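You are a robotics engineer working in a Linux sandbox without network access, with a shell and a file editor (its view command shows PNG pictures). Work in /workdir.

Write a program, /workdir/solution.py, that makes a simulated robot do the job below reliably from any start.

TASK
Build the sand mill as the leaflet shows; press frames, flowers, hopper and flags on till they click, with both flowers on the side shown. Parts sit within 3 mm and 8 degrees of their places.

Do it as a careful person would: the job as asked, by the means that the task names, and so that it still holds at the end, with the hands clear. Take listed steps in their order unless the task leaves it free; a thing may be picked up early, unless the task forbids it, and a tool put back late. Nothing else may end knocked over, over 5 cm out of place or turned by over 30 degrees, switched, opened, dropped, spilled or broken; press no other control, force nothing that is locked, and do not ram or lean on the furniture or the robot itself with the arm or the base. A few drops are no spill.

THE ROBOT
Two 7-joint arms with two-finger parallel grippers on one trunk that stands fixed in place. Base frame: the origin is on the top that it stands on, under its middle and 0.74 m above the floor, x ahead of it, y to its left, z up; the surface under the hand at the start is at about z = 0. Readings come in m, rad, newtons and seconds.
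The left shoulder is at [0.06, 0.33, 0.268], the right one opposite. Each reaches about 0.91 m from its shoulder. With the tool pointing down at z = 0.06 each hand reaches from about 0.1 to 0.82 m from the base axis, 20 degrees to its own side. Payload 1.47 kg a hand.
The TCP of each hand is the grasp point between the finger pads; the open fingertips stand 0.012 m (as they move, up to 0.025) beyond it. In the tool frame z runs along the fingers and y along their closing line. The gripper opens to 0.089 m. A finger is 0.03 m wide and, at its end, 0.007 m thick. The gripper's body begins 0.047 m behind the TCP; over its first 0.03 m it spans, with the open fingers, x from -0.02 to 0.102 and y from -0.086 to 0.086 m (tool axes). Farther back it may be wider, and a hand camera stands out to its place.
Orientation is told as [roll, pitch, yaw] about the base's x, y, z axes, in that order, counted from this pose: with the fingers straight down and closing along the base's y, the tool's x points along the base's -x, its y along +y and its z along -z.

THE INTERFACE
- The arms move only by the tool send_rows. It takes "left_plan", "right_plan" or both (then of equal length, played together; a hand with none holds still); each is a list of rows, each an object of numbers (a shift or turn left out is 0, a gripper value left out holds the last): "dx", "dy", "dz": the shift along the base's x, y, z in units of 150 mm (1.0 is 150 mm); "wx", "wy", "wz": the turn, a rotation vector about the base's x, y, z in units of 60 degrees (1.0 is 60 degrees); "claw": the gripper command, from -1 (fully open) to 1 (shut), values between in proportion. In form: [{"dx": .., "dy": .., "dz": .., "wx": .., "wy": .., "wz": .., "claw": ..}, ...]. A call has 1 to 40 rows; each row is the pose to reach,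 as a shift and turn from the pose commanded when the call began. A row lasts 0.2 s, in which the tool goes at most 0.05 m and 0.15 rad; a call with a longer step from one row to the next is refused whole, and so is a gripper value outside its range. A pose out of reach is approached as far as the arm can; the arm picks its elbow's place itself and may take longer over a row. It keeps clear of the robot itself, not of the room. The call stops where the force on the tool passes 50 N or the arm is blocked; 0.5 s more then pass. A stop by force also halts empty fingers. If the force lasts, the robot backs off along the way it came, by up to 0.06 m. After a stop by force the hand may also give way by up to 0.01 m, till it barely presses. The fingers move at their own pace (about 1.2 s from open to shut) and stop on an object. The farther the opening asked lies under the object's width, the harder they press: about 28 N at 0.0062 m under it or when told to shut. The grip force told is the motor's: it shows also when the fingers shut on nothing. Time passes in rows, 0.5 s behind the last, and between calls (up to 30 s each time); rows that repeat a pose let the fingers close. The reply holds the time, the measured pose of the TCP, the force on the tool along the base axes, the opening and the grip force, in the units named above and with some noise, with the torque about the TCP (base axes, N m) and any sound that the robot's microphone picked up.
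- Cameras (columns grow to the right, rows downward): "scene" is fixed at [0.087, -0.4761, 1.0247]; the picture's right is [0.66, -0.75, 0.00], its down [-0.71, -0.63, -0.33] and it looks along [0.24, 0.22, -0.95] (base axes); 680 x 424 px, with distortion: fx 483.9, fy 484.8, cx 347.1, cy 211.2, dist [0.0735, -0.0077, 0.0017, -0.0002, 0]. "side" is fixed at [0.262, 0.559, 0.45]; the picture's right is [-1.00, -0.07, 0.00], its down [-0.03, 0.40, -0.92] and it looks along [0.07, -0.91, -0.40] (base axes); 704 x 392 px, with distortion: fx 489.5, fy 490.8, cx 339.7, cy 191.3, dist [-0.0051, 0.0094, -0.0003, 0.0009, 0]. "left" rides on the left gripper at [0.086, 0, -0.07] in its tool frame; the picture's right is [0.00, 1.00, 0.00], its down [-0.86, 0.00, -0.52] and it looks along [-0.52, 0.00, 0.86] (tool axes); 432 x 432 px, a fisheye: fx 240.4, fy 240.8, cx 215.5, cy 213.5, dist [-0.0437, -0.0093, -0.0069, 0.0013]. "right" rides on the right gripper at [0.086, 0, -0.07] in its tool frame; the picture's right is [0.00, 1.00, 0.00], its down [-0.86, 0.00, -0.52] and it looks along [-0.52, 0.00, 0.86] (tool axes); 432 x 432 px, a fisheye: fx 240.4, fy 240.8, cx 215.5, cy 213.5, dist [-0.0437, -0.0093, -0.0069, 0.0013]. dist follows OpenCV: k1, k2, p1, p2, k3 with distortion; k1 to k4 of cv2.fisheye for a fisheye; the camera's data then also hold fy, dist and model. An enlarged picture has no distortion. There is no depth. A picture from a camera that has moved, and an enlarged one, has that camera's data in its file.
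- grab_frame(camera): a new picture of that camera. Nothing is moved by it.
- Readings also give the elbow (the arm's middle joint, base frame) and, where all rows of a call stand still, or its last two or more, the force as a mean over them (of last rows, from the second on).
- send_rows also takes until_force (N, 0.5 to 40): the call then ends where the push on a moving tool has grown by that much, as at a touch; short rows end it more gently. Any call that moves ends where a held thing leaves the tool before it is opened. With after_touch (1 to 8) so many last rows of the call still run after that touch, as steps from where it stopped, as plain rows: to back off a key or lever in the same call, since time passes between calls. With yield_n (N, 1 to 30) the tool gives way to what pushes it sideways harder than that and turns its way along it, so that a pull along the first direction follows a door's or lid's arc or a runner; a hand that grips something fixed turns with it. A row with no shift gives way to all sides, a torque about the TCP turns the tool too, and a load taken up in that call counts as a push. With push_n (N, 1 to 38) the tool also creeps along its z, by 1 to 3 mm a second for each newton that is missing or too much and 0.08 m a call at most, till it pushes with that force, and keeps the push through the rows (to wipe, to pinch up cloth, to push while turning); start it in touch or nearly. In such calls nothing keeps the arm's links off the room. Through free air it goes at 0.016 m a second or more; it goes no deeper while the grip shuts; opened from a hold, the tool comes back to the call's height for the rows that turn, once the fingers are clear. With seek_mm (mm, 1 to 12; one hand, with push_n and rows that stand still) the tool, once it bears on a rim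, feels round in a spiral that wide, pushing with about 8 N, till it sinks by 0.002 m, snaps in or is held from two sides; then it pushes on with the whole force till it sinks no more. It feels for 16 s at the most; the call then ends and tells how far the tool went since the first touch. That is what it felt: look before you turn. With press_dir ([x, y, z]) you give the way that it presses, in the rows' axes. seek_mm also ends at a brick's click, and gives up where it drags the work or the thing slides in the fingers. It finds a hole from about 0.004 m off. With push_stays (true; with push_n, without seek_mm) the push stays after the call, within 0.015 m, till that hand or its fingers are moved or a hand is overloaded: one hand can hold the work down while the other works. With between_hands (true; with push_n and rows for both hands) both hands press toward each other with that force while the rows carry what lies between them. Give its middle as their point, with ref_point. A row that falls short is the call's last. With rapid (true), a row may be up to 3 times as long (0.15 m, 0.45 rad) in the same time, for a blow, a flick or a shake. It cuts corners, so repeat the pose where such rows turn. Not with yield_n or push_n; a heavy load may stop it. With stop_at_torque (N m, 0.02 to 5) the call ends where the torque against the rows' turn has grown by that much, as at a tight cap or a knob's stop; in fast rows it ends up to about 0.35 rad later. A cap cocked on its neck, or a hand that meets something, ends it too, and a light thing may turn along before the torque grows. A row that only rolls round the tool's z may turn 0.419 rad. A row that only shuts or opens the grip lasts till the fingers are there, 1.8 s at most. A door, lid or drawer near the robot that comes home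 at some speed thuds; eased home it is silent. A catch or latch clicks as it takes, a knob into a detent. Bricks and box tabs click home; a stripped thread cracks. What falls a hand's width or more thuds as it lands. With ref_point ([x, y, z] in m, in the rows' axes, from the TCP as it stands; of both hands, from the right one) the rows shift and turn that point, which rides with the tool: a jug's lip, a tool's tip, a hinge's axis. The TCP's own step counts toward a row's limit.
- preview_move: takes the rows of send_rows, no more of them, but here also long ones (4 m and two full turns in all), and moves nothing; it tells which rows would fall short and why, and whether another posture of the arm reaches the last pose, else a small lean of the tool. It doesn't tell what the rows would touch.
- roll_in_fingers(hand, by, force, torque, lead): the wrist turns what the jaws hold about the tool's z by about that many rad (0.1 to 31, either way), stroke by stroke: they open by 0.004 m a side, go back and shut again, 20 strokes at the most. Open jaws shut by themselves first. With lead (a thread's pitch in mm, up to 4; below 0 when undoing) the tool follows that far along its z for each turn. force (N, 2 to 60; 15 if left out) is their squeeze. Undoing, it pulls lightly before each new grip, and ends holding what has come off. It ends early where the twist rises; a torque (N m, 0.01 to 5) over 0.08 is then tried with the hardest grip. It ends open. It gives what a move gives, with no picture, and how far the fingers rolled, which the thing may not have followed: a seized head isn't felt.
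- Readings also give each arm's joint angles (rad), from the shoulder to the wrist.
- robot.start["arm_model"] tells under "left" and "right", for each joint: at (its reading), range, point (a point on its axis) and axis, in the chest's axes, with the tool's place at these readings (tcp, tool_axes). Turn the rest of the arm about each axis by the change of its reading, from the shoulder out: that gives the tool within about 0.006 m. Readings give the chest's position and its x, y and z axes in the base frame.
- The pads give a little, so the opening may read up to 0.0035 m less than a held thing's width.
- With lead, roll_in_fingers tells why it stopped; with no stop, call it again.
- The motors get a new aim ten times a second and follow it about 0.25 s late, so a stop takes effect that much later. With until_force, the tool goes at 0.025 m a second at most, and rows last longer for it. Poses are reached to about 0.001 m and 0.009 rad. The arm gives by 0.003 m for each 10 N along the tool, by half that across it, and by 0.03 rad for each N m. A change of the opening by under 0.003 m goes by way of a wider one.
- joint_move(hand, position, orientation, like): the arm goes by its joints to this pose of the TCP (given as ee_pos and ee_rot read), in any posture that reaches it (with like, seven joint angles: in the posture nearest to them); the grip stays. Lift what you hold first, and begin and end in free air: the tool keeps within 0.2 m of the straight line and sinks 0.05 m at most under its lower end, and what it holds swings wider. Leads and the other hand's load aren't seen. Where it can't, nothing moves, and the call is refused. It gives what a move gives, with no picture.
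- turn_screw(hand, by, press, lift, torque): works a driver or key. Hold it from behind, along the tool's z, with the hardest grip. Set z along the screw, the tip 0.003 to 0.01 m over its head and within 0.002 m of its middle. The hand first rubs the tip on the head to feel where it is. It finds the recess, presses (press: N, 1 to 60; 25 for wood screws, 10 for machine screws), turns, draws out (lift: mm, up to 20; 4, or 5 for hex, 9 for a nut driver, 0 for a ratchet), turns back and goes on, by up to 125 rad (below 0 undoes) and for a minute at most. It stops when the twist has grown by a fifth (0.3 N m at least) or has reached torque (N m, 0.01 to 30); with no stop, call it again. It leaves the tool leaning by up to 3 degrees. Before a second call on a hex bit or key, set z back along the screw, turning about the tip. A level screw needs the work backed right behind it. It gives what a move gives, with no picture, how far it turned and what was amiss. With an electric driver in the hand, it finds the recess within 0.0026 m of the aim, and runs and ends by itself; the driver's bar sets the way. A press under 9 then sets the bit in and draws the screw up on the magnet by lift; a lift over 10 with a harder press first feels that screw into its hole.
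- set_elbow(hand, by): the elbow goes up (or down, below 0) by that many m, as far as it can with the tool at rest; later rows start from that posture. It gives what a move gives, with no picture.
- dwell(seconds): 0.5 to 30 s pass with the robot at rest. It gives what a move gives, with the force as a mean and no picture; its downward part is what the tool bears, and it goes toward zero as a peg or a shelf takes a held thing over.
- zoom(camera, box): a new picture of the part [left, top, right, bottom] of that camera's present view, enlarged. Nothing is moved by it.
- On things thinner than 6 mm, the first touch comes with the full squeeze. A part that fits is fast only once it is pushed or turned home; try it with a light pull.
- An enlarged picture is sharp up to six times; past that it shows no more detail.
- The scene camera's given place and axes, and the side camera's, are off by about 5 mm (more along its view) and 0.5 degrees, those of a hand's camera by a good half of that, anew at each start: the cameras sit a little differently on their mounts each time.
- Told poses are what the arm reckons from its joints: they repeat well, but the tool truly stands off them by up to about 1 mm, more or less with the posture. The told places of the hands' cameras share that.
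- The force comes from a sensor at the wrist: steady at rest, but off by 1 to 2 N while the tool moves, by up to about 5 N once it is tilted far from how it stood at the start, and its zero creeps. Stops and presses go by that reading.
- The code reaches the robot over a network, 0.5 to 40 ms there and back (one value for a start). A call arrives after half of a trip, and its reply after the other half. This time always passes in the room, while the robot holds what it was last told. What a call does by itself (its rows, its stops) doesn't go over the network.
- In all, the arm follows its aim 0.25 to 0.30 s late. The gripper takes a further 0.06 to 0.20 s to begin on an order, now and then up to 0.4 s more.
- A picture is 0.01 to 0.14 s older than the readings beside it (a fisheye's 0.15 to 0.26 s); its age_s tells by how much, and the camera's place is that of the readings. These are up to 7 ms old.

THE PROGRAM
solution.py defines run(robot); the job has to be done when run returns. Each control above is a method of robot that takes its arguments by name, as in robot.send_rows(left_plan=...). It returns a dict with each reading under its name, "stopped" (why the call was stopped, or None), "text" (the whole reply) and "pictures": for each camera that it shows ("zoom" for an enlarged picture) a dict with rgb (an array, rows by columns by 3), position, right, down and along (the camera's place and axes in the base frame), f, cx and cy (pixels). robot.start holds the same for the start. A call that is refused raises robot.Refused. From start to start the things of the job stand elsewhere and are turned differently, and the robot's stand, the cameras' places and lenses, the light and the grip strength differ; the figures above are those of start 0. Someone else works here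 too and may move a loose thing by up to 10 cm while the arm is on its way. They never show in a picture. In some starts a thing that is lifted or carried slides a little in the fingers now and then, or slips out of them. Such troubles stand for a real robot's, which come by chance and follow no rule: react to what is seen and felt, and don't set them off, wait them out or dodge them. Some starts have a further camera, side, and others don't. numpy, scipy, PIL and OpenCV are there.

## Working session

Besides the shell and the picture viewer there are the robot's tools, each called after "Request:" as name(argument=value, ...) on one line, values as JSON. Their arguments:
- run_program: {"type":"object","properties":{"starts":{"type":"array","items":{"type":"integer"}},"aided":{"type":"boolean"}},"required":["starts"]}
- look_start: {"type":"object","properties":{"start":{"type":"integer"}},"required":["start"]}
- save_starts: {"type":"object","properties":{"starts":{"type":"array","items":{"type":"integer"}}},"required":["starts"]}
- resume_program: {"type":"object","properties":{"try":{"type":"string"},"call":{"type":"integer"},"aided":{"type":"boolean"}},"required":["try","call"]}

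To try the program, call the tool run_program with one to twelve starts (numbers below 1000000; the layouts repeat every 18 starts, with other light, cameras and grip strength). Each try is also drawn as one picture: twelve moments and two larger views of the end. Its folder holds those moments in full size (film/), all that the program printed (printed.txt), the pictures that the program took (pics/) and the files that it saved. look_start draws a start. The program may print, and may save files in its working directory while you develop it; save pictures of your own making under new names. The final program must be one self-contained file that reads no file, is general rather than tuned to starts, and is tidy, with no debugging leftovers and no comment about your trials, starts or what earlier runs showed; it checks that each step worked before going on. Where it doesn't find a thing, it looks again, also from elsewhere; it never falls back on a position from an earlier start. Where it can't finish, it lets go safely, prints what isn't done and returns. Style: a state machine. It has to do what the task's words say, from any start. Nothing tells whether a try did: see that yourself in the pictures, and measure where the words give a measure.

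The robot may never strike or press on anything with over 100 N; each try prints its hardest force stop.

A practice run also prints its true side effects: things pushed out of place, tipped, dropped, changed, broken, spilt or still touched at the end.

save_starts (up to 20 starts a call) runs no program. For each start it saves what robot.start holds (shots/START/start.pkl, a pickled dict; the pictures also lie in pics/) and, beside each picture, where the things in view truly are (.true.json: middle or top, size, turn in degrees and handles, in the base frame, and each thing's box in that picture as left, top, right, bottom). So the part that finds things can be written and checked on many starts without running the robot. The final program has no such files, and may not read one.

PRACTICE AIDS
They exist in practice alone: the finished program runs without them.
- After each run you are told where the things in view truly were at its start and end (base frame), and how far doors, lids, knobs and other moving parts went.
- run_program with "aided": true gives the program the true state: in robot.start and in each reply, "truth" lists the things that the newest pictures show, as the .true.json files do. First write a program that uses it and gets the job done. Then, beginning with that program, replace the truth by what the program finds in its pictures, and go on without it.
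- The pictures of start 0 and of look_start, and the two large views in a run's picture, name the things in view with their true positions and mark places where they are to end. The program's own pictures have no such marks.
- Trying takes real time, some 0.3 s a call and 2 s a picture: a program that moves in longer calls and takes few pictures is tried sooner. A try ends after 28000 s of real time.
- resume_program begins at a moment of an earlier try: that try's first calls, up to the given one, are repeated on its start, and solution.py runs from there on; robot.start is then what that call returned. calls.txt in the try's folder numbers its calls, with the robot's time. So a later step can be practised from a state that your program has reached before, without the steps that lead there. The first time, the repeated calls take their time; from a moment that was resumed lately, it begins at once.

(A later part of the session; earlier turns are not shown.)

```bash
cd /workdir && cat src/f_hand.py src/g_find.py
```

```text
# ---------------------------------------------------------------------------
# Driving the robot
# ---------------------------------------------------------------------------

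class Trouble(Exception):
    """A step did not go as planned."""


class Lost(Trouble):
    """Something is not where it was thought to be."""


class Hand:
    """One arm with its gripper and camera."""

    def __init__(self, rig, name):
        self.rig, self.name = rig, name
        start = rig.robot.start
        self.arm = Arm(start["arm_model"][name], pose(start["chest position"], np.array(start["chest axes"]).T))
        self.camera = Camera()
        self.first_view, self.first_pose = View(start["pictures"][name], self.camera), self.pose
        self.mount = inv(self.pose) @ self.first_view.told
        self.aim = self.pose
        self.load, self.hold = None, np.eye(4)   # the part in the fingers, and its pose in the tool frame

    def reading(self, what):
        return np.array(self.rig.readings[f"{self.name}_{what}"], float)

    @property
    def other(self):
        return self.rig.hands[self is self.rig.hands[0]]

    @property
    def pose(self):
        return pose(self.reading("ee_pos"), Rotation.from_euler("xyz", self.reading("ee_rot")).as_matrix()) @ TOOL_DOWN

    @property
    def posture(self):
        return self.reading("joint angles")

    @property
    def width(self):
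        return float(np.clip(self.reading("width"), 0, WIDE_OPEN))

    @property
    def force(self):
        return self.reading("wrist_force")

    def tool_balls(self):
        """Balls that hold the gripper and its load, in the tool frame."""
        balls = box_balls(gripper_boxes(self.width), 36 * MM)
        if self.load:
            skin = apply(self.hold, self.load.kind.skin)
            balls = np.r_[balls, [(*point, 10 * MM) for point in skin[spread(skin, 20 * MM)]]]
        return balls

    def balls(self, postures=None):
        """Balls that hold arm, gripper and load in all those postures, or as they are now."""
        postures = self.posture if postures is None else postures
        tool = balls_at(self.arm.tool_at(postures), self.tool_balls())
        return np.concatenate([self.arm.balls(postures), tool], -2).reshape(-1, 4)

    def looking(self, target, azimuth, elevation, distance):
        """The tool's pose that lets the camera look at the target. The azimuth counts toward the hand's own side."""
        axes = (turn(EZ * azimuth * DEG * -self.arm.mirror) @ turn(EY * elevation * DEG))[:3, [1, 2, 0]]
        return pose(target - axes[:, 2] * distance, axes) @ inv(self.mount)

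    def view_from(self, tool):
        """What the camera's geometry would be with the tool at that pose."""
        view = self.first_view.copy()
        view.told = tool @ self.mount
        return view

    def rows(self, poses, width=None):
        """The poses as an argument of send_rows."""
        plan = []
        for T in poses:
            by, vector = gap(self.aim, T)
            plan.append(dict(zip(("dx", "dy", "dz", "wx", "wy", "wz"), np.r_[by / 0.15, vector / (60 * DEG)].tolist())))
            if width is not None:
                plan[-1]["claw"] = float(np.clip(1 - 2 * width / WIDE_OPEN, -1, 1))
        return {f"{self.name}_plan": plan}

    def glide(self, goal, step=15 * MM, width=None, **options):
        """Go straight to the goal. Tells whether a touch that the options wait for ended it."""
        while True:
            poses = line(self.aim, goal, step, 0.1)
            stopped = self.rig.call("send_rows", **self.rows(poses[:40], width), **options)["stopped"]
            if not stopped:
                self.aim = poses[:40][-1]
                if len(poses) <= 40:
                    return False
            elif "as much as was asked" in stopped:
                way = unit(gap(self.aim, goal)[0])
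                self.aim = moved(self.aim, way * (gap(self.aim, self.pose)[0] @ way))
                return True
            else:
                self.aim = self.pose
                if self.load or "left the tool" not in stopped:
                    raise Lost(f"the {self.name} hand was stopped: {stopped}")

    def feel(self, goal, force=3, step=1 * MM):
        """Go gently toward the goal till the tool touches something. Tells how much of the way is left."""
        self.glide(goal, step, until_force=force)
        return norm(gap(self.aim, goal)[0])

    def grip(self, width):
        self.rig.call("send_rows", **self.rows([self.aim] * 2, width))

    def jump(self, posture, goal=None):
        """Go by the joints to a posture."""
        goal = self.arm.tool_at(posture) if goal is None else goal
        angles = Rotation.from_matrix((goal @ TOOL_DOWN)[:3, :3]).as_euler("xyz")
        reply = self.rig.call("joint_move", hand=self.name, position=goal[:3, 3].tolist(),
                              orientation=angles.tolist(), like=np.asarray(posture).tolist())
        self.aim = self.pose if reply["stopped"] else goal
        if reply["stopped"]:
            raise Lost(f"the {self.name} arm was stopped: {reply['stopped']}")

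    def bearing(self, T, force):
        """The aim at which the yielding arm stands at pose T while its fingertips push with that force."""
        return moved(T, *self.arm.give(self.posture, force, T[:3, 2] * tip_reach(self.width)))


class Rig:
    """The robot: its newest readings, its hands and its cameras."""

    def __init__(self, robot):
        self.robot = robot
        self.readings = dict(robot.start)
        self.clicks = 0   # joints heard to snap, less those heard to pop open again
        self.at_rest = True
        self.hands = [Hand(self, "left"), Hand(self, "right")]

    def call(self, control, **arguments):
        try:
            reply = getattr(self.robot, control)(**arguments)
        except self.robot.Refused as refusal:
            raise Trouble(f"{control} was refused: {refusal}") from None
        self.readings.update(reply)
        heard = " ".join(re.findall("heard:.*", reply["text"]))
        self.clicks += heard.count("snap") + heard.count("click") - heard.count("pop")
        self.at_rest = control in ("dwell", "zoom", "grab_frame")
        return reply

    def step(self, aims):
        """Take some hands at once to aims close by, and let the forces settle."""
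        plans = {}
        for hand, aim in aims.items():
            plans.update(hand.rows([aim] * 3))
        stopped = self.call("send_rows", **plans)["stopped"]
        for hand, aim in aims.items():
            hand.aim = hand.pose if stopped else aim

    def view(self, picture, hand):
        own, other = (apply(h.pose, box_triangles(gripper_boxes(h.width)[:end], 1 * MM))
                      for h, end in ((hand, -2), (hand.other, None)))
        balls = [h.arm.balls(h.posture) for h in self.hands]
        return View(picture, hand.camera, np.r_[own, other], np.concatenate(balls + [TRUNK_BALLS]))

    def picture(self, control, hand, **arguments):
        if not self.at_rest:
            self.call("dwell", seconds=0.5)
        pictures = self.call(control, camera=hand.name, **arguments)["pictures"]
        return self.view(next(iter(pictures.values())), hand)

    def wide_view(self, hand):
        view = self.picture("grab_frame", hand)
        view.balance()
        return view

    def close_view(self, hand, points, margin=8 * MM):
        """An enlarged view of the points from a hand's camera, or None if it does not look their way."""
        lens = hand.view_from(hand.pose)
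        rays = apply(inv(lens.pose), points)
        rays = rays[(unit(rays)[:, 2] > math.cos(50 * DEG)) & (unit(rays)[:, 1] < 0.5)]
        if len(rays) < 0.4 * len(points):
            return None
        slopes = rays[:, :2] / rays[:, 2:]
        middle, half = (slopes.min(0) + slopes.max(0)) / 2, np.ptp(slopes, axis=0).max() / 2 + margin / rays[:, 2].mean()
        ends = lens.project(apply(lens.pose, [(*(middle + (0, side * half)), 1) for side in (-1, 1)]), rim=np.inf)
        box = np.clip([ends[:, 0].mean() - 12, ends[0, 1], ends[:, 0].mean() + 12, ends[1, 1] + 1], 0, lens.size[0])
        return self.picture("zoom", hand, box=box.astype(int).tolist())


# ---------------------------------------------------------------------------
# Finding parts in wide views: by colour, then by outline, then by edges
# ---------------------------------------------------------------------------

CELL = 8 * MM
VOLUME = lattice(np.arange(-0.2, 0.8, CELL), np.arange(-0.96, 0.8, CELL), np.arange(CELL / 2, 0.32, CELL))


def grown(mask, pixels):
    disc = cv2.getStructuringElement(cv2.MORPH_ELLIPSE, (2 * pixels + 1,) * 2)
    return cv2.dilate(mask.astype(np.uint8), disc) > 0


def laid_down(kind, T):
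    """The nearest pose in which the part lies still on the table."""
    vector = min((swing(T[:3, :3] @ twin.T @ rest[2, :3], EZ) for rest in kind.rests
                  for twin in (kind.twins if kind.folds else turn(EZ * (heading(rest[2]) - heading(T[2])))[None])[:, :3, :3]),
                 key=norm)
    laid = turn(vector, apply(T, kind.middle)) @ T
    return moved(laid, -EZ * apply(laid, kind.corners)[:, 2].min())


def body_of(part, slack=3):
    """A part as a body for a fit. If it seems to lie on the table it is kept there."""
    laid = laid_down(part.kind, part.pose)
    off = np.abs(apply(laid, part.kind.corners) - apply(part.pose, part.kind.corners)).max()
    if off < (15 if part.kind is BASE else 1.5 if part.kind is FLAG else 4) * MM:
        return Body([(part.kind, laid)], (slack, slack, 0.2, 0.1, 0.1, slack))
    return Body([part.piece], (slack,) * 6)


class Patch:
    """What a view shows round a point, in cells: 1 for a kind's colour, -1 for background, 0 where it can't tell."""

    HALF = 36

    def __init__(self, view, image, point, kind):
        self.eye = view.eye
        along = unit(point - self.eye)
        axes = turn(swing(EZ, along))[:3, :3]
        cell = max(2.6 * MM, kind.radius / 18) / norm(point - self.eye)
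        steps = (np.arange(-self.HALF, self.HALF, 0.5) + 0.25) * cell
        fine = view.read(image, self.eye + lattice(steps, steps, [1])[:, :, 0] @ axes.T)
        self.values = np.pad(cv2.resize(fine.astype(np.float32), None, fx=0.5, fy=0.5)[1:-1, 1:-1], 1)
        self.lens = axes / (cell, cell, 1)
        self.skin = kind.skin[spread(kind.skin, kind.radius / 18)].astype(np.float32)

    def covered(self, poses):
        maps = (poses[:, :3, :3].swapaxes(1, 2) @ self.lens).astype(np.float32)
        rays = self.skin @ maps + ((poses[:, None, :3, 3] - self.eye) @ self.lens).astype(np.float32)
        u, v = (np.clip(rays[..., i] / rays[..., 2] + self.HALF, 0, 2 * self.HALF - 1).astype(np.int32) for i in (0, 1))
        cells = np.zeros((len(poses), *self.values.shape), bool)
        cells[np.arange(len(poses))[:, None], u, v] = True
        return cells

    def gain(self, poses):
        return self.covered(poses).reshape(len(poses), -1) @ self.values.ravel()

    def match(self, T):
        """The cells that speak for the pose, and all that speak."""
        cells = self.covered(T[None])[0]
        inside, around = self.values[cells], self.values[grown(cells, 5) & ~grown(cells, 1)]
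        return np.array([inside.clip(0).sum(), np.abs(inside).clip(0.1).sum() + around.clip(0).sum()])


def outline_match(patches, T):
    """How well the pose explains the patches, from 0 to 1."""
    support, total = sum((patch.match(T) for patch in patches), np.array([0, 1]))
    return support / total


def outline_poses(kind, point, patches, support):
    """Different poses near the point, on something up to that high, that fill the patches well; the best first."""
    def placed(rests, values):
        tilts = Rotation.from_rotvec(values[:, 3:] * (1, 1, 0)) * Rotation.from_rotvec(values[:, 3:] * EZ)
        T = rests.copy()
        T[:, :3, :3] = tilts.as_matrix() @ rests[:, :3, :3]
        T[:, :2, 3] = values[:, :2] - T[:, :2, :3] @ kind.middle
        T[:, 2, 3] = values[:, 2] - (T[:, 2, :3] @ kind.corners.T).min(1)
        return T

    rests = np.array([turn(EZ * yaw * DEG) @ rest for rest in kind.rests
                      for yaw in range(0, 360 // (kind.folds or 12) if abs(rest[2, 2]) > 0.99 else 360, 20)])
    values = np.zeros((len(rests), 6))   # x, y, the height of its lowest point, two tilts and the yaw
    values[:, :3] = point - placed(rests, values)[:, :3] @ np.r_[kind.middle, 1]
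    for keep, size in ((32, 14), (20, 9), (14, 6), (10, 4), (8, 2.5), (8, 1.5)):
        brood = 400 // len(rests)
        noise = RANDOM.normal(size=(len(rests), brood, 6)) * size * (MM, MM, 0.7 * MM, 0.6 * DEG, 0.6 * DEG, DEG)
        noise *= np.linspace(0, 1, brood)[:, None] ** 0.5
        tried = values[:, None] + noise
        tried[..., 2] = tried[..., 2].clip(0, support)
        poses = placed(np.repeat(rests, brood, 0), tried.reshape(-1, 6))
        gains = sum(patch.gain(poses) for patch in patches).reshape(-1, brood)
        gains = gains - np.abs(gains) * 0.15 * np.linalg.norm(tried[..., 3:5], axis=2)
        order = np.argsort(-gains.max(1))[:keep]
        rests, values = rests[order], tried[order, gains.argmax(1)[order]]
    poses = []
    for T in placed(rests, values):
        if all(kind.miss(T, other)[1] > 18 * DEG for other in poses):
            poses.append(T)
    return poses[:3]


def best_fit(kind, guesses, views, others, slack=4):
    """Of some rough poses, the one whose edges fit the views best, as a fitted body."""
    def merit(body):
        sunk = max(0, -apply(body.pose, kind.corners)[:, 2].min() - 2 * MM)
        upside_down = body.pose[2, 2] < -0.9
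        return (body.score - 0.3 - sunk / (20 * MM) - 0.08 * upside_down) * body.points

    bodies = [body_of(Part(kind, T), slack) for T in guesses]
    for body in bodies:
        fit([body], views, others, reach=3 * MM)
    DEBUG.append([(int(math.acos(np.clip(b.pose[2,2],-1,1))/DEG), round(float(b.score),2), b.points) for b in bodies])
    return max(bodies, key=merit)


def near(parts, point, distance=0.08):
    return [part.piece for part in parts if norm(part.middle - point) < part.kind.radius + distance]


def colour_share(pieces, views, cover):
    """What share of the pieces' visible skin has its own colour in the views."""
    hits = [[False]]
    for (kind, T), view in itertools.product(pieces, views):
        skin = apply(T, kind.skin[spread(kind.skin, kind.radius / 10)])
        mask = view.mask(kind.colour) | (kind.colour == "white") & view.mask("other")
        hits.append(view.read(grown(mask, 2), skin[view.shows(skin, cover)]))
    return np.concatenate(hits).mean()


class Finder:
    """Finds parts in some wide views of a still scene. What has been found no longer counts as evidence."""

    def __init__(self, views, region, close_views=lambda points: []):
        self.views, self.region, self.close_views = views, region, close_views
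        self.found = []
        self.taken = [np.zeros(view.labels.shape, bool) for view in views]
        indices = [np.arange(view.labels.size, dtype=np.int32).reshape(view.labels.shape) for view in views]
        self.pixels = [view.read(image, VOLUME) for view, image in zip(views, indices)]
        self.bare = self.count(~grown(~view.mask("wood"), 2) for view in views)

    def count(self, masks):
        """For each cell of the volume, in how many of the views' masks it shows."""
        return sum(mask.ravel()[pixels].astype(np.int8) for mask, pixels in zip(masks, self.pixels))

    def note(self, part):
        self.found.append(part)
        for view, taken in zip(self.views, self.taken):
            taken |= grown(view.silhouette(triangles_of([part.piece])), 2)

    def seeds(self, kind):
        """Points where the views agree on a patch of the kind's colour, the likeliest first."""
        votes = self.count(grown(self.own(view, kind), 2) for view in self.views)
        votes = (2 * votes - 2 - 5 * self.bare).clip(0).astype(np.float32) * self.region
        plan = votes.max(2)
        blobs = ndimage.gaussian_filter(plan, 0.45 * kind.radius / CELL)
        blobs -= 1.3 * ndimage.gaussian_filter(plan, 0.9 * kind.radius / CELL)
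        peaks = np.argwhere((blobs == ndimage.maximum_filter(blobs, 5)) & (blobs > 0.04))
        for i, j in sorted(peaks, key=lambda peak: -blobs[tuple(peak)])[:8]:
            window = np.s_[max(0, i - 3):i + 4, max(0, j - 3):j + 4]
            yield np.average(VOLUME[window].reshape(-1, 3), 0, votes[window].ravel() ** 4 + 1e-6)

    def own(self, view, kind):
        """Where the view shows that kind's colour, other than as a fringe or on parts found so far."""
        alike = {"red": ("red", "pink", "orange"), "yellow": ("yellow", "pink")}.get(kind.colour, [kind.colour])
        known = grown(view.silhouette(triangles_of(p.piece for p in self.found if p.kind.colour in alike)), 2)
        return ndimage.binary_opening(view.mask(kind.colour), np.ones((2, 2))) & ~known

    def evidence(self, kind, point):
        """The views that show most of the kind's colour round the point, and their patches."""
        patches = {}
        for view, taken in zip(self.views, self.taken):
            own, wood = self.own(view, kind), view.mask("wood")
            fringe = grown(own, 1) & ~own
            background = np.where(wood | view.mask("other"), 1.0, 0.15) * ~(own | fringe | taken)
            patches[view] = Patch(view, own + 0.5 * (fringe & ~wood) - background, point, kind)
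        amounts = {view: patch.values[24:-24, 24:-24].clip(0).sum() for view, patch in patches.items()}
        views = sorted(filter(amounts.get, patches), key=lambda view: -amounts[view] / norm(view.eye - point) ** 3)[:4]
        return views, [patches[view] for view in views]

    def confirms(self, part, others):
        """Whether the views still show the part in its place."""
        return colour_share([part.piece], self.views, triangles_of([part.piece] + near(others, part.middle, 0.15))) > 0.6

    def find(self, kind):
        """One more part of that kind, or None."""
        candidates = []
        for point in self.seeds(kind):
            views, patches = self.evidence(kind, point)
            if len(views) >= 2:
                under = [part.skin[np.linalg.norm(part.skin - point, axis=1) < kind.radius, 2] for part in self.found]
                guesses = outline_poses(kind, point, patches, max(np.concatenate([[24 * MM], *under])))
                candidates.append((outline_match(patches, guesses[0]), guesses, views, patches, point))
                if candidates[-1][0] > 0.85:
                    break
        for match, guesses, views, patches, point in sorted(candidates, key=lambda candidate: -candidate[0])[:3]:
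            if match > 0.45:
                close = self.close_views(apply(guesses[0], kind.corners))
                body = best_fit(kind, guesses, close + views[:4 - len(close)], near(self.found, point))
                DEBUG.append((round(float(match), 2), round(float(outline_match(patches, body.pose)), 2)))
                if body.score > 0.45 and body.score + outline_match(patches, body.pose) > 1.1:
                    self.note(Part(kind, body.pose))
                    return self.found[-1]
        return None

    def leaflet(self, base):
        """The leaflet, which leans somewhere behind the base."""
        places = lattice(np.arange(0.3, 0.7, 0.01), base.middle[1] + np.arange(-0.3, 0.3, 0.015), [0]).reshape(-1, 1, 3)
        points = places + LEAFLET.skin[spread(LEAFLET.skin, 30 * MM)]
        votes = sum(view.read(view.mask("white") - 2.0 * view.mask("wood") - 0.5 * view.mask("other"), points)
                    for view in self.views)
        body = Body([(LEAFLET, pose(places[votes.sum(1).argmax(), 0]))], (15, 15, 0.1, 0.1, 0.1, 6))
        fit([body], self.views, reach=15 * MM)
        return Part(LEAFLET, body.pose)

    def clutter(self, low, high):
        """Points on the hull of all else that stands on the table between two corners."""
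        filled = (self.bare == 0) & (self.count(self.taken) == 0) & (sum(pixels > 0 for pixels in self.pixels) > 0)
        filled &= ((VOLUME[..., :2] > low) & (VOLUME[..., :2] < high)).all(-1)
        filled[..., 0] = ndimage.binary_opening(filled[..., 0], np.ones((3, 3)))
        filled = np.logical_and.accumulate(filled, 2)
        return VOLUME[filled & ~ndimage.binary_erosion(filled, border_value=1)]


DEBUG = []
```

```bash
cd /workdir && cat src/h_world.py src/i_move.py src/j_grasp.py
```

```text
# ---------------------------------------------------------------------------
# What stands where
# ---------------------------------------------------------------------------

def best_run(values):
    """First and last index of the run of values with the greatest sum."""
    sums = np.r_[0, np.cumsum(values)]
    end = int(np.argmax(sums - np.minimum.accumulate(sums)))
    return int(np.argmin(sums[:end + 1])), end - 1


def table_corners(views):
    """The least and the greatest x and y of the table's top."""
    xs, ys = np.arange(-0.4, 1.0, 4 * MM), np.arange(-1.3, 1.3, 2 * MM)
    labels = np.array([view.read(view.labels, lattice(xs, ys, [0])[:, :, 0], COLOURS.index("dark")) for view in views])
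    wood, wall = ((labels == COLOURS.index(name)).sum(0) for name in ("wood", "other"))
    table = 2 * wood > wall
    right, left = best_run(table[(xs > 0.1) & (xs < 0.6)].mean(0) - 0.2)
    near, far = best_run(table[:, right:left].mean(1) - 0.1)
    return np.array([xs[near], ys[right]]), np.array([xs[far], ys[left]])


@dataclass(eq=False)
class Seat:
    """A part's place in the mill."""

    kind: Kind
    local: np.ndarray   # its pose in the base's frame
    bearers: list       # the seats of the parts that guide and bear it
    free: float         # so far out of the seat it is free of them
    drop: float = 0.0   # so far out it is let go; with 0 it is pressed in till it clicks
    filled: bool = False

    @property
    def clicks(self):
        return bool(self.bearers) and not self.drop


def leaflet_seats():
    """The seats in the leaflet's order. The base's sockets are on its +y side, and the flowers go on +x."""
    seats = []

    def add(kind, place, bearers, free, drop=0, axes=np.eye(4)):
        seats.append(Seat(kind, pose(np.array(place) * MM) @ axes, bearers, free * MM, drop * MM))
        return seats[-1]

    across, level = turn(EZ * 90 * DEG), turn(EY * 90 * DEG)
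    base = add(BASE, (0, 0, 0), [], 0)
    lower = [base] + [add(TALL_FRAME, (x, 0, 16), [base], 10, axes=across) for x in (-30, 30)]
    big_wheel = add(BIG_WHEEL, (0, 0, 55.6), lower, 51, 11, level)
    floor = add(FLOOR, (0, 0, 95.8), lower, 7.5, 5.5)
    upper = [floor] + [add(SHORT_FRAME, (x, 0, 107.8), [floor], 10, axes=across) for x in (-30, 30)]
    small_wheel = add(SMALL_WHEEL, (0, 0, 138.6), upper, 42, 11, level)
    roof = add(ROOF, (0, 0, 169.7), upper, 7.5, 5.5)
    add(FLOWER, (38, 0, 55.6), [big_wheel], 10, axes=level)
    add(FLOWER, (38, 0, 138.6), [small_wheel], 10, axes=level)
    add(RAKE, (62, 40, 5), [base], 23, 6)
    add(SPADE, (-62, 40, 5), [base], 23, 6)
    hopper = add(HOPPER, (0, 0, 176.7), [roof], 9)
    add(FLAG, (42, 0, 181.7), [roof, hopper], 9)
    add(FLAG, (-42, 0, 181.7), [roof, hopper], 9)
    add(SIEVE, (0, 0, 212), [roof, hopper], 12, 3)
    return seats


class World:
    """The table, with walls at its right and far edges, and the things on it."""

    def __init__(self, views):
        for view in views:
            view.balance()
        self.low, self.high = table_corners(views)
        self.ground = 0.29   # all below is taken as filled until it has been looked at
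        self.site = None     # where the mill is built
        self.seats = leaflet_seats()
        self.loose, self.fixtures = [], []
        self.clutter = np.zeros((0, 3))

    def but(self, **changes):
        world = copy.copy(self)
        vars(world).update(changes)
        return world

    def without(self, *parts):
        return self.but(loose=[part for part in self.loose if part not in parts])

    def before(self, seat):
        """The world with the mill built up to that seat."""
        return self.but(seats=[replace(earlier, filled=True) for earlier in self.seats[:self.seats.index(seat)]])

    def seated(self, seat):
        return Part(seat.kind, self.site @ seat.local)

    def way_out(self, seat):
        return self.site[:3, 0] if seat.kind is FLOWER else EZ

    @property
    def mill(self):
        return [self.seated(seat) for seat in self.seats if seat.filled]

    @property
    def open_seats(self):
        return [seat for seat in self.seats if not seat.filled]

    @property
    def things(self):
        return self.mill + self.loose + self.fixtures

    def points(self):
        return np.concatenate([self.clutter] + [part.skin for part in self.things])

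    def wall_gaps(self, points):
        return np.minimum(points[..., 1] - self.low[1], self.high[0] - points[..., 0])


# ---------------------------------------------------------------------------
# Free ways for the arms
# ---------------------------------------------------------------------------

JOINT_LEVERS = np.array([0.5, 0.55, 0.45, 0.45, 0.25, 0.28, 0.1])   # about how far each joint swings things


class Space:
    """The room that one arm has, as things stand now."""

    def __init__(self, world, hand, avoid=np.zeros((0, 4))):
        self.world, self.hand, self.arm = world, hand, hand.arm
        points = world.points()
        self.things = cKDTree(np.r_[points[spread(points, 7 * MM)], [-EZ]])
        self.avoid = np.r_[TRUNK_BALLS, hand.other.arm.balls(hand.other.posture)[self.arm.links == 0], avoid]
        self.tool = hand.tool_balls()

    def spare(self, postures, at_work=False):
        """For each posture, the least gap beyond the margins. At work the gripper may be near things."""
        links = np.r_[self.arm.links, np.full(len(self.tool), 7)]
        balls = np.concatenate([self.arm.balls(postures), balls_at(self.arm.tool_at(postures), self.tool)], 1)
        outer = balls[:, (links >= 3) & (links < (7 if at_work else 8))]
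        centres, radii = outer[..., :3], outer[..., 3]
        upper = balls[:, links == 2]
        gaps = [self.world.wall_gaps(centres) - radii - (12 if at_work else 22) * MM,
                self.world.wall_gaps(upper[..., :3]) - upper[..., 3] - 8 * MM,
                centres[..., 2] - radii - self.world.ground - 15 * MM,
                self.things.query(centres, distance_upper_bound=0.085)[0] - radii - 14 * MM,
                ball_gaps(balls[:, links >= 2], self.avoid).min(2) - 20 * MM,
                ball_gaps(balls[:, links >= 5], balls[:, links <= 2]).min(2) - (32 if at_work else 25) * MM,
                ball_gaps(balls[:, links == 7], balls[:, (links == 3) | (links == 4)]).min(2) - 20 * MM]
        return np.concatenate(gaps, 1).min(1)

    def passable(self, a, b, allowances):
        """Whether the straight way between two postures is free. At its ends it may be as tight as allowed."""
        length = norm((b - a) * JOINT_LEVERS)
        along = np.linspace(0, length, 2 + int(length / 0.015))
        least = sum(allowance * np.clip(1.3 - d / 0.08, 0, 1) for allowance, d in zip(allowances, (along, length - along)))
        postures = np.linspace(a, b, len(along))
        return all((self.spare(postures[part]) >= least[part]).all() for part in (slice(None, None, 5), slice(None)))

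    def route(self, goal):
        """Postures to pass on a free way to the goal posture, or None."""
        ends = np.array([self.hand.posture, goal])
        allowances = np.minimum(self.spare(ends) - 2 * MM, 0)
        if self.passable(*ends, allowances):
            return [goal]
        nodes = np.r_[ends, self.byways(ends)]
        allowances = np.r_[allowances, np.zeros(len(nodes) - 2)]
        lengths = np.linalg.norm((nodes[:, None] - nodes) * JOINT_LEVERS, axis=2) + 0.12
        lengths[0, 1] = lengths[1, 0] = 0
        free = set()
        for _ in range(1200):
            before = dijkstra(lengths, indices=0, return_predecessors=True)[1]
            way = [1]
            while way[0] > 0:
                way.insert(0, before[way[0]])
            if way[0] < 0:
                break
            for i, j in zip(way, way[1:]):
                if (i, j) not in free and not self.passable(nodes[i], nodes[j], allowances[[i, j]]):
                    lengths[i, j] = lengths[j, i] = 0
                    for k in {i, j} - {0, 1}:
                        lengths[k] *= 1.1
                    break
                free.add((i, j))
            else:
                return list(nodes[way[1:]])
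        return None

    def byways(self, ends):
        """Free postures above, behind and between two postures."""
        tools = self.arm.tool_at(ends)
        raised = [(moved(T @ shift(z=-back), EZ * rise), q) for T, q in zip(tools, ends)
                  for back in (0, 0.05, 0.12) for rise in (0.02, 0.07, 0.14, 0.24)]
        postures, good = self.arm.solve(*map(np.array, zip(*raised)))
        spreads = np.linspace(0.02, 0.4, 500)[:, None] / np.maximum(JOINT_LEVERS, 0.3)
        scattered = ends[0] + RANDOM.random((500, 1)) * (ends[1] - ends[0]) + RANDOM.normal(size=(500, 7)) * spreads
        scattered = np.clip(scattered, self.arm.limits[:, 0] + 0.15, self.arm.limits[:, 1] - 0.15)
        postures = np.r_[postures[good], scattered]
        places = self.arm.tool_at(postures)[:, :3, 3]
        postures = postures[(self.spare(postures) > 5 * MM) & (places[:, 0] > self.world.low[0]) & (places[:, 2] < 0.6)]
        return np.r_[postures[:60], RANDOM.permutation(postures[60:])[:60]]

    def path(self, posture, poses, allowance=0.0):
        """The postures that rows through the poses lead to from a first one, or None if they are not free."""
        path = self.arm.follow(posture, [T for A, B in zip(poses, poses[1:]) for T in line(A, B, 0.03, 0.2)])
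        return path if path is not None and self.spare(path, at_work=True).min() > -allowance else None

    def work(self, poses):
        """The easiest postures in which rows lead through the poses, or None."""
        for posture in self.arm.postures(poses[0]):
            if self.spare(posture[None], at_work=True)[0] > 0:
                path = self.path(posture, poses)
                if path is not None:
                    return path
        return None


def travel(world, hand, posture, goal):
    """Take a hand round everything to the goal pose in about that posture. Tells whether there was a way."""
    route = Space(world, hand, hand.other.balls()).route(posture)
    while route:
        tools = hand.arm.tool_at(np.linspace(hand.posture, route[0], 9))[:, :3, 3]
        bulge = np.linalg.norm(tools - np.linspace(tools[0], tools[-1], 9), axis=1).max()
        if bulge > 0.12 or tools[[0, -1], 2].min() - tools[:, 2].min() > 0.03:
            route.insert(0, (hand.posture + route[0]) / 2)
        else:
            hand.jump(route.pop(0), None if route else goal)
    return route is not None


def visit(world, hand, goals, avoid=np.zeros((0, 4))):
    """Take a hand to the first of the goals that it can get to in free air. Tells whether there was one."""
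    space = Space(world, hand, np.r_[hand.other.balls(), avoid])
    for goal in goals:
        for posture in hand.arm.postures(goal):
            if space.spare(posture[None])[0] > 5 * MM and travel(world, hand, posture, goal):
                return True
    return False


def perches(world, hand):
    """Poses high up on a hand's own side, from which it overlooks the mill if it can."""
    target = world.site[:3, 3] + 0.08 * EZ
    poses = [hand.looking(target, azimuth, elevation, distance) for distance in (0.38, 0.48, 0.58)
             for elevation in (40, 55) for azimuth in (-80, -55, -105, -30)]
    return poses + [moved(TOOL_DOWN, hand.arm.shoulder + (x, y, 0.15)) for y in (0, 0.15) for x in (0.3, 0.4, 0.2)]


def make_way(world, hand, balls):
    """Take a hand out of the room that the balls need. Tells whether it is out."""
    if ball_gaps(hand.balls()[np.sum(hand.arm.links < 2):], balls).min() > 24 * MM:
        return True
    return visit(world, hand, perches(world, hand), balls)


def reach(world, hand, poses):
    """Take a hand to the first of the poses so that rows lead through the others. Returns the postures on that way."""
    space = Space(world, hand)
    path = space.work(poses)
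    if path is None or not make_way(world, hand.other, hand.balls(path)):
        raise Trouble(f"no room to work for the {hand.name} hand")
    if not travel(world, hand, path[0], poses[0]):
        make_way(world, hand.other, hand.balls(np.r_[np.linspace(hand.posture, path[0], 6), path]))
        if not travel(world, hand, path[0], poses[0]):
            raise Trouble(f"no free way for the {hand.name} arm")
    path = space.path(hand.posture, poses, allowance=8 * MM)
    if path is None:
        raise Trouble(f"the {hand.name} arm arrived in a posture that leaves it no room")
    return path


# ---------------------------------------------------------------------------
# Ways to hold the parts
# ---------------------------------------------------------------------------

@dataclass(eq=False)
class Grasp:
    tool: np.ndarray   # the tool's pose in the part's frame
    width: float
    opening: float     # of the fingers on their way in and out
    cost: float
    seats: bool        # whether the part may be put into the mill by it
    spins: bool        # whether it fits at any turn about the part's z

    def twins(self, part):
        """The like grasps round the part's z. On something round, one of them closes level."""
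        if self.spins or not part.kind.folds:
            level = heading(part.pose[2]) - heading(self.tool[:, 1]) + 90 * DEG
            angles = level + np.arange(0, 360, 15) * DEG
        else:
            angles = np.arange(0, 360, 360 // part.kind.folds) * DEG
        return [replace(self, tool=turn(EZ * angle) @ self.tool) for angle in angles]


def pinches(point, approach, across, width, depth, pitches, gape=16, cost=0.0, seats=False, spins=False):
    """Grasps that close across a point, with the pads' foremost corner so deep beyond it (all in mm).

    The tool comes along the approach, pitched either way about the closing line, with its camera on either side.
    """
    grasps = []
    for pitch in sorted({sign * pitch * DEG for pitch in pitches for sign in (1, -1)}):
        z = turn(across * pitch)[:3, :3] @ approach
        tips = (point + approach * (depth - 14 * abs(math.sin(pitch)))) * MM
        for y in (across, -across):
            tool = pose(tips - z * tip_reach(width * MM), np.c_[np.cross(y, z), y, z])
            opening = min((width + gape) * MM, WIDE_OPEN)
            grasps.append(Grasp(tool, width * MM, opening, cost + 1.5 * pitch ** 2, seats, spins))
    return grasps


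def frame_grasps(notch):
    grasps = pinches((0, 0, notch + 12), -EZ, EY, 7.7, 0, (0, 15, 30), 18, seats=True)
    return grasps + pinches((0, 0, 8), -EY, EX, 55.5, 2.5, (0, 20))


def wheel_grasps(radius):
    grasps = pinches((0, 0, 0), -EX, EY, 2 * radius - 3, 0.6 * radius, (0,), 18, seats=True)
    return grasps + pinches((0, 0, 41), -EX, EY, 6, 8, (0, 25))


def plate_grasps():
    grasps = []
    for x in (0, 18):
        grasps += pinches((x, 0, 6), -EZ, EY, 58, 4.6, (0, 15, 30), cost=x / 20, seats=True)
        grasps += pinches((x, 0, 6), -EZ, EY, 58, 4.6, (0,), 7, cost=1.5 + x / 20, seats=True)
    return grasps + pinches((24, 0, 6), EZ, EY, 58, 4.6, (0, 20)) + pinches((28, 29, 6), -EY, EZ, 12, 12, (0, 25))


def flower_grasps():
    from_face = pinches((0, 0, 11.5), -EZ, EY, 36.5, 10, (20, 30, 40), seats=True)
    camera_on_top = [grasp for grasp in from_face if grasp.tool[2, 0] < 0]
    return (camera_on_top + pinches((0, 0, 11.5), -EZ, EY, 36.5, 8, (0, 55))
            + pinches((0, 0, 0), EZ, EY, 14.8, 7, (0, 25), spins=True))


def tool_grasps(blade):
    grasps = pinches((0, 0, blade), -EZ, EY, 3.8, 0, (0, 15, 25, 35, 45, 60), 9, seats=True)
    return grasps + pinches((0, 0, 32), -EY, EX, 7.6, 2.4, (0,), spins=True)


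def flag_grasps():
    grasps = pinches((0, 0, 51), -EZ, EX, 6.8, 0, (0, 15, 30), 12, seats=True)
    for (i, z), (j, depth), (k, gape) in itertools.product(enumerate((26, 19)), enumerate((6, 3.4, 2.4)), enumerate((14, 7))):
        grasps += pinches((0, 0, z), -EX, EY, 6.8, depth, (0, 20, 40), gape, 0.3 * i + 0.4 * j + k, spins=True)
    return grasps


GRASPS = {
    BASE: [grasp for x in (-30, 30) for grasp in pinches((x, 0, 16), -EZ, EX, 18, 10.5, (0, 15), seats=True)],
    TALL_FRAME: frame_grasps(36.6), SHORT_FRAME: frame_grasps(20), BIG_WHEEL: wheel_grasps(32), SMALL_WHEEL: wheel_grasps(24),
    FLOOR: plate_grasps(), ROOF: plate_grasps(), FLOWER: flower_grasps(), FLAG: flag_grasps(),
    SPADE: tool_grasps(70), RAKE: tool_grasps(62),
    HOPPER: (pinches((0, 0, 39), -EZ, EY, 58.2, 10, (0, 15, 30, 45), seats=True)
             + pinches((0, 0, 39), -EX, EY, 58.2, 10, (0, 20)) + pinches((0, 0, 0), EZ, EY, 15.6, 8, (0, 25))),
    SIEVE: (pinches((0, 0, 28), -EZ, EY, 13, 17, (0, 15, 30), 14, seats=True)
            + pinches((0, 0, 2), EZ, EY, 50, 8, (0, 25, 50)))}
```

```bash
cd /workdir && cat src/k_plan.py
```

```text
# ---------------------------------------------------------------------------
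# Planning: which hand takes a part by which grasp, and where to
# ---------------------------------------------------------------------------

BACK = 60 * MM    # a hand comes and leaves so far along its fingers
HOVER = 45 * MM   # a held part starts its way in so far before it meets anything


@dataclass
class Errand:
    """A part to be fetched for a seat, or without one to be set aside."""

    part: Part
    hand: Hand
    grasp: Grasp
    seat: Seat = None
    handed_over: bool = False
    cost: float = 0.0


def backed(tool, by=BACK):
    return tool @ shift(z=-by)


def lean(tool):
    return math.acos(np.clip(-tool[2, 2], -1, 1))


def swept_boxes(width, back=0.0):
    """The gripper's boxes with some room round them, drawn out by a way back along the fingers."""
    boxes = gripper_boxes(width)
    margins = np.full((len(boxes), 3), 4 * MM)
    margins[[0, 1, 4, 5]] = (1.2 * MM, 1.2 * MM, 0.7 * MM)
    return boxes + margins[..., None] * (-1, 1) - np.outer(EZ, (back, 0))


def grippers_apart(a, b):
    """Whether two grasps leave each other room to come and go."""
    for one, other in ((a, b), (b, a)):
        balls = balls_at(inv(one.tool) @ other.tool, box_balls(gripper_boxes(other.opening), 9 * MM))
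        if (box_distance(swept_boxes(one.opening, BACK), balls[:, :3]) < balls[:, 3]).any():
            return False
    return True


class Planner:
    """Plans for one part among the other things as they stand."""

    def __init__(self, world, hands, part):
        self.world, self.part = world.without(part), part
        self.points = self.world.points()
        self.spaces = {hand: Space(self.world, hand) for hand in hands}

    def clear(self, tool, width, back=0.0):
        """Whether the gripper touches nothing at that pose and on its way back."""
        boxes = swept_boxes(width, back)
        corners = apply(tool, box_corners(boxes))
        if corners[:, 2].min() < 0 or self.world.wall_gaps(corners).min() < 0:
            return False
        points = self.points[((self.points > corners.min(0)) & (self.points < corners.max(0))).all(1)]
        points = apply(inv(tool), points)[:, None]
        return not ((points > boxes[..., 0]) & (points < boxes[..., 1])).all(2).any()

    def fits(self, tool, grasp, way):
        """Whether the gripper has room to come and close at that pose, and to carry the part along the way."""
        return (self.clear(tool, grasp.opening, BACK)
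                and all(self.clear(moved(tool, way * share), grasp.width) for share in (0, 0.3, 0.6, 1)))

    def strain(self, hand, poses):
        path = self.spaces[hand].work(poses)
        return math.inf if path is None else hand.arm.strain(path).max()

    def lift(self):
        """The way up that takes the part above its neighbours."""
        around = np.linalg.norm((self.points - self.part.middle)[:, :2], axis=1) < self.part.kind.radius + 30 * MM
        return EZ * min(0.13, max(self.points[around, 2].max(initial=0) - self.part.skin[:, 2].min(), 0) + HOVER)

    def picks(self, grasps):
        """The errands that lift the part by a twin of one of the grasps, roughly the best first."""
        lift = self.lift()
        twins = [(grasp.cost + 1.5 * lean(self.part.pose @ twin.tool) ** 2 + 0.05 * RANDOM.random(), twin, grasp)
                 for grasp in grasps for twin in grasp.twins(self.part)]
        for cost, twin, grasp in sorted(twins, key=lambda entry: entry[0]):
            tool = self.part.pose @ twin.tool
            if lean(tool) < 65 * DEG and self.fits(tool, twin, lift):
                for hand in self.spaces:
                    strain = self.strain(hand, [backed(tool), tool, moved(tool, lift)])
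                    if strain < math.inf:
                        yield grasp, Errand(self.part, hand, twin, cost=cost + strain)

    def placing(self, hand, grasp, seat):
        """The cost and the part's pose for the best way to seat it by that grasp."""
        goal, way = self.world.seated(seat).pose, self.world.way_out(seat) * (seat.free + HOVER)
        if seat.kind.folds in (1, 2):
            goals = goal @ seat.kind.twins
        else:
            upright = heading(goal[2]) - heading(-grasp.tool[:, 2])
            goals = [goal @ turn(EZ * (upright + angle * DEG)) for angle in range(0, 360, 30)]
        best = math.inf, None
        for goal in sorted(goals, key=lambda T: lean(T @ grasp.tool)):
            tool = goal @ grasp.tool
            cost = 3 * lean(tool)
            if cost < min(best[0], 4.5) and self.fits(tool, grasp, way):
                cost += self.strain(hand, [moved(tool, way), tool, backed(tool)])
                best = (cost, goal) if cost < best[0] else best
        return best

    def direct(self, seat):
        """The best errand that takes the part to the seat in one hand, or None."""
        placings = {(hand, grasp): self.placing(hand, grasp, seat)[0]
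                    for hand in self.spaces for grasp in GRASPS[seat.kind] if grasp.seats}
        grasps = {grasp: None for (_, grasp), cost in placings.items() if cost < math.inf}
        errands = (replace(errand, seat=seat, cost=errand.cost + placings[errand.hand, grasp])
                   for grasp, errand in self.picks(grasps) if placings[errand.hand, grasp] < math.inf)
        return min(itertools.islice(errands, 16), key=lambda errand: errand.cost, default=None)

    def takings(self, hand, seat):
        """The grasps by which a hand can seat the part, the best first."""
        costs = {grasp: grasp.cost + self.placing(hand, grasp, seat)[0] for grasp in GRASPS[seat.kind] if grasp.seats}
        grasps = [grasp for grasp in sorted(costs, key=costs.get) if costs[grasp] < math.inf]
        return [twin for grasp in grasps for twin in grasp.twins(self.part)[::1 if seat.kind.folds else 3]]

    def meeting(self, giver, given, takings):
        """A grasp for the other hand, the part's pose and both arms' postures for a handover, or None."""
        taker = giver.other
        places = lattice((0.3, 0.22, 0.38), np.arange(-0.3, 0.25, 0.08), (0.14, 0.24, 0.36)).reshape(-1, 3)
        room = self.spaces[giver].things.query(places)[0]
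        places = sorted(places[room > 0.1], key=lambda place: 3 * place[2] + abs(place[1]) + abs(place[0] - 0.3))
        turns = np.array([pose(axes=R) for R in Rotation.random(600, RANDOM).as_matrix()])
        for taken in itertools.islice((grasp for grasp in takings if grippers_apart(given, grasp)), 3):
            ease = sum((turns @ grasp.tool)[:, :3, 2] @ (0.2, -0.7 * hand.arm.mirror, -0.7)
                       for hand, grasp in ((giver, given), (taker, taken)))
            for place, axes in itertools.product(places[::2], turns[np.argsort(-ease)[:4]]):
                T = moved(axes, place)
                giving, taking = T @ given.tool, T @ taken.tool
                first = self.spaces[giver].work([giving, backed(giving, 1.5 * BACK)])
                if first is None or self.spaces[giver].spare(first).min() < 0:
                    continue
                second = self.spaces[taker].work([backed(taking, 1.5 * BACK), taking])
                if second is None or self.spaces[taker].spare(second).min() < 0:
                    continue
                if all(ball_gaps(a.arm.balls(p).reshape(-1, 4), b.balls(q)).min() > 25 * MM
                       for a, p, b, q in ((giver, first, taker, second), (taker, second, giver, first))):
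                    return taken, T, first, second
        return None

    def handed_over(self, seat):
        """An errand that takes the part to the seat by way of the other hand, or None."""
        takings = {hand: self.takings(hand.other, seat) for hand in self.spaces}
        errands = (errand for _, errand in self.picks(GRASPS[seat.kind])
                   if any(grippers_apart(errand.grasp, grasp) for grasp in takings[errand.hand]))
        for errand in sorted(itertools.islice(errands, 6), key=lambda errand: errand.cost):
            if self.meeting(errand.hand, errand.grasp, takings[errand.hand]):
                return replace(errand, seat=seat, handed_over=True)
        return None

    def spot(self, hand, grasp):
        """A free place on the table, best in reach of both hands, where the hand can put the part down; or None."""
        kind, site = self.part.kind, self.world.site
        places = lattice(np.arange(0.1, 0.5, 0.02), np.arange(self.world.low[1] + 0.11, 0.3, 0.02)).reshape(-1, 2)
        feet = np.concatenate([circle(0.1) + h.arm.shoulder[:2] for h in hand.rig.hands] + [circle(0.1)])
        filled = np.r_[self.points[:, :2], apply(site, BASE.skin * 1.3)[:, :2], feet]
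        room = cKDTree(filled[spread(filled, 5 * MM)]).query(places)[0] - kind.radius
        costs = (np.linalg.norm(places - (0.28, -0.05), axis=1) + 0.4 * np.linalg.norm(places - self.part.middle[:2], axis=1)
                 - 3 * np.minimum(room, 0.04))
        laid = laid_down(kind, self.part.pose)
        laid = moved(laid, -apply(laid, kind.middle) * (1, 1, 0))
        for i in [i for i in np.argsort(costs) if room[i] > 10 * MM][:60:2]:
            options = []
            for yaw in range(0, 360, 45):
                T = shift(*places[i]) @ turn(EZ * yaw * DEG) @ laid
                tool = moved(T @ grasp.tool, 5 * MM * EZ)
                if self.fits(tool, grasp, HOVER * EZ):
                    options.append((self.strain(hand, [moved(tool, HOVER * EZ), tool, backed(tool)]), yaw, T))
            if options and min(options)[0] < math.inf:
                return min(options)[2]
        return None

    def aside(self):
        """An errand that sets the part aside, or None."""
        errands = [errand for _, errand in itertools.islice(self.picks(GRASPS[self.part.kind]), 6)]
        errands.sort(key=lambda errand: errand.cost)
        return next((errand for errand in errands if self.spot(errand.hand, errand.grasp) is not None), None)


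def lies_on(part, under):
    """Whether some of the part is straight above the other."""
    skin, below = part.skin, under.skin
    pairs = cKDTree(skin[:, :2]).sparse_distance_matrix(cKDTree(below[:, :2]), 1.5 * MM, output_type="ndarray")
    return len(pairs) > 0 and skin[pairs["i"], 2].mean() > below[pairs["j"], 2].mean()


def errand_for(world, hands, part, seat):
    """The errand that gets the part toward its seat, or without one out of the way; or None."""
    planner = Planner(world, hands, part)
    return seat and (planner.direct(seat) or planner.handed_over(seat)) or planner.aside()


def freeing_errand(world, hands, part, seat=None, depth=2):
    """The errand for the part, or else one that clears away what hinders it; or None."""
    hindrances = [other for other in world.loose if other is not part and other.kind is FLAG and lies_on(other, part)]
    errand = None if hindrances else errand_for(world, hands, part, seat)
    if errand and errand.seat is seat or not depth:
        return errand
    if not hindrances:
        middle, reach = (world.seated(seat).middle, 0.3) if errand else (part.middle, 0.12)
        around = sorted((other for other in world.loose if other is not part and norm(other.middle - middle) < reach),
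                        key=lambda other: norm(other.middle - middle))
        for group in [[other] for other in around] + [around] * (len(around) > 1):
            freed = errand_for(world.without(*group), hands, part, seat)
            if freed and (freed.seat or not errand):
                hindrances = group
                break
    clearing = (freeing_errand(world, hands, other, depth=depth - 1) for other in hindrances)
    return next(filter(None, clearing), None) or errand or errand_for(world, hands, part, seat)


def backing_poses(wheel):
    """Poses in which shut fingertips stand against the short end of a seated wheel's axle, the best first."""
    axis = wheel[:3, 2]
    side = unit(np.cross(axis, EZ))
    level = pose(apply(wheel, -36 * MM * EZ), np.c_[np.cross(side, axis), side, axis])
    return [level @ turn(EY * -pitch * DEG) @ shift(-offset * MM, 3.5 * MM, -tip_reach(0))
            for pitch, offset in ((0, 6), (10, 10), (20, 12))]


def crowding(world):
    """The loose parts that lie where the mill is to be, or too near it to be picked up once it has grown."""
    footprint = cKDTree(apply(world.site, BASE.skin)[:, :2])
    parts = []
    for part in world.loose:
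        if part.kind is not BASE:
            x, y, _ = np.abs(apply(inv(world.site), part.middle))
            by_tower = math.hypot(max(x - 0.05, 0), max(y - 0.03, 0)) < 0.07 and part.kind not in (TALL_FRAME, BIG_WHEEL)
            if by_tower or footprint.query(part.skin[:, :2])[0].min() < 5 * MM:
                parts.append(part)
    return parts


def workable(world, hands):
    """Whether the hands have room for the flowers, the tools and the flags at the world's site."""
    left, right = hands
    for seat in world.seats:
        if seat.kind in (FLOWER, RAKE, SPADE, FLAG):
            later = [other.kind for other in world.seats[world.seats.index(seat) + 1:]]
            then = world.before(seat).but(loose=[part for part in world.loose if part.kind in later])
            planner = Planner(then, hands, world.seated(seat))
            if not any(planner.placing(hand, grasp, seat)[0] < math.inf for hand in (hands if seat.kind is FLAG else [right])
                       for grasp in GRASPS[seat.kind] if grasp.seats):
                return False
            if seat.kind is FLOWER and not any(planner.clear(backed(T, 3 * MM), 0, BACK) and planner.strain(left, [backed(T), T]) < math.inf
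                                               for T in backing_poses(world.seated(seat.bearers[0]).pose)):
                return False
    return True


def choose_site(world, hands, base):
    """Where to build: where the base lies if that will do, or else close by with the flowers' side to the right."""
    sites = [shift(x, base.pose[1, 3] + y) @ turn(EZ * -90 * DEG)
             for x in np.arange(0.24, 0.41, 0.02) for y in np.arange(-0.08, 0.09, 0.02)]
    if abs(wrap(heading(base.pose[:, 0]) + 90 * DEG)) < 15 * DEG:
        sites.append(base.pose)
    fixed = world.but(loose=[]).points()
    fixed = cKDTree(fixed[fixed[:, 2] < 0.05, :2])
    options = []
    for site in sites:
        crowd = crowding(world.but(site=site))
        room = fixed.query(apply(site, BASE.skin[::5])[:, :2])[0].min()
        if room > (0 if site is base.pose else 10 * MM) and not any(part.kind in (SHORT_FRAME, RAKE, SPADE) for part in crowd):
            cost = norm(gap(site, base.pose)[0]) + abs(site[0, 3] - 0.32) + 0.1 * (len(crowd) + (site is not base.pose))
            options.append((cost, world.but(site=site).without(base, *crowd)))
    for _, option in sorted(options, key=lambda entry: entry[0]):
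        if workable(option, hands):
            return option.site
    raise Lost("there is no room to build the mill")


def next_errand(world, hands):
    """What to do next for the first open seat."""
    seat = world.open_seats[0]
    crowd = crowding(world) if len(world.mill) <= 1 else []
    if crowd:
        errands = [freeing_errand(world, hands, part) for part in crowd[:1]]
    else:
        errands = [freeing_errand(world, hands, part, seat) for part in world.loose if part.kind is seat.kind]
    if not any(errands):
        raise Lost(f"no way was found to fetch the {seat.kind.name}")
    return min(filter(None, errands), key=lambda errand: (errand.seat is None, errand.handed_over, errand.cost))
```

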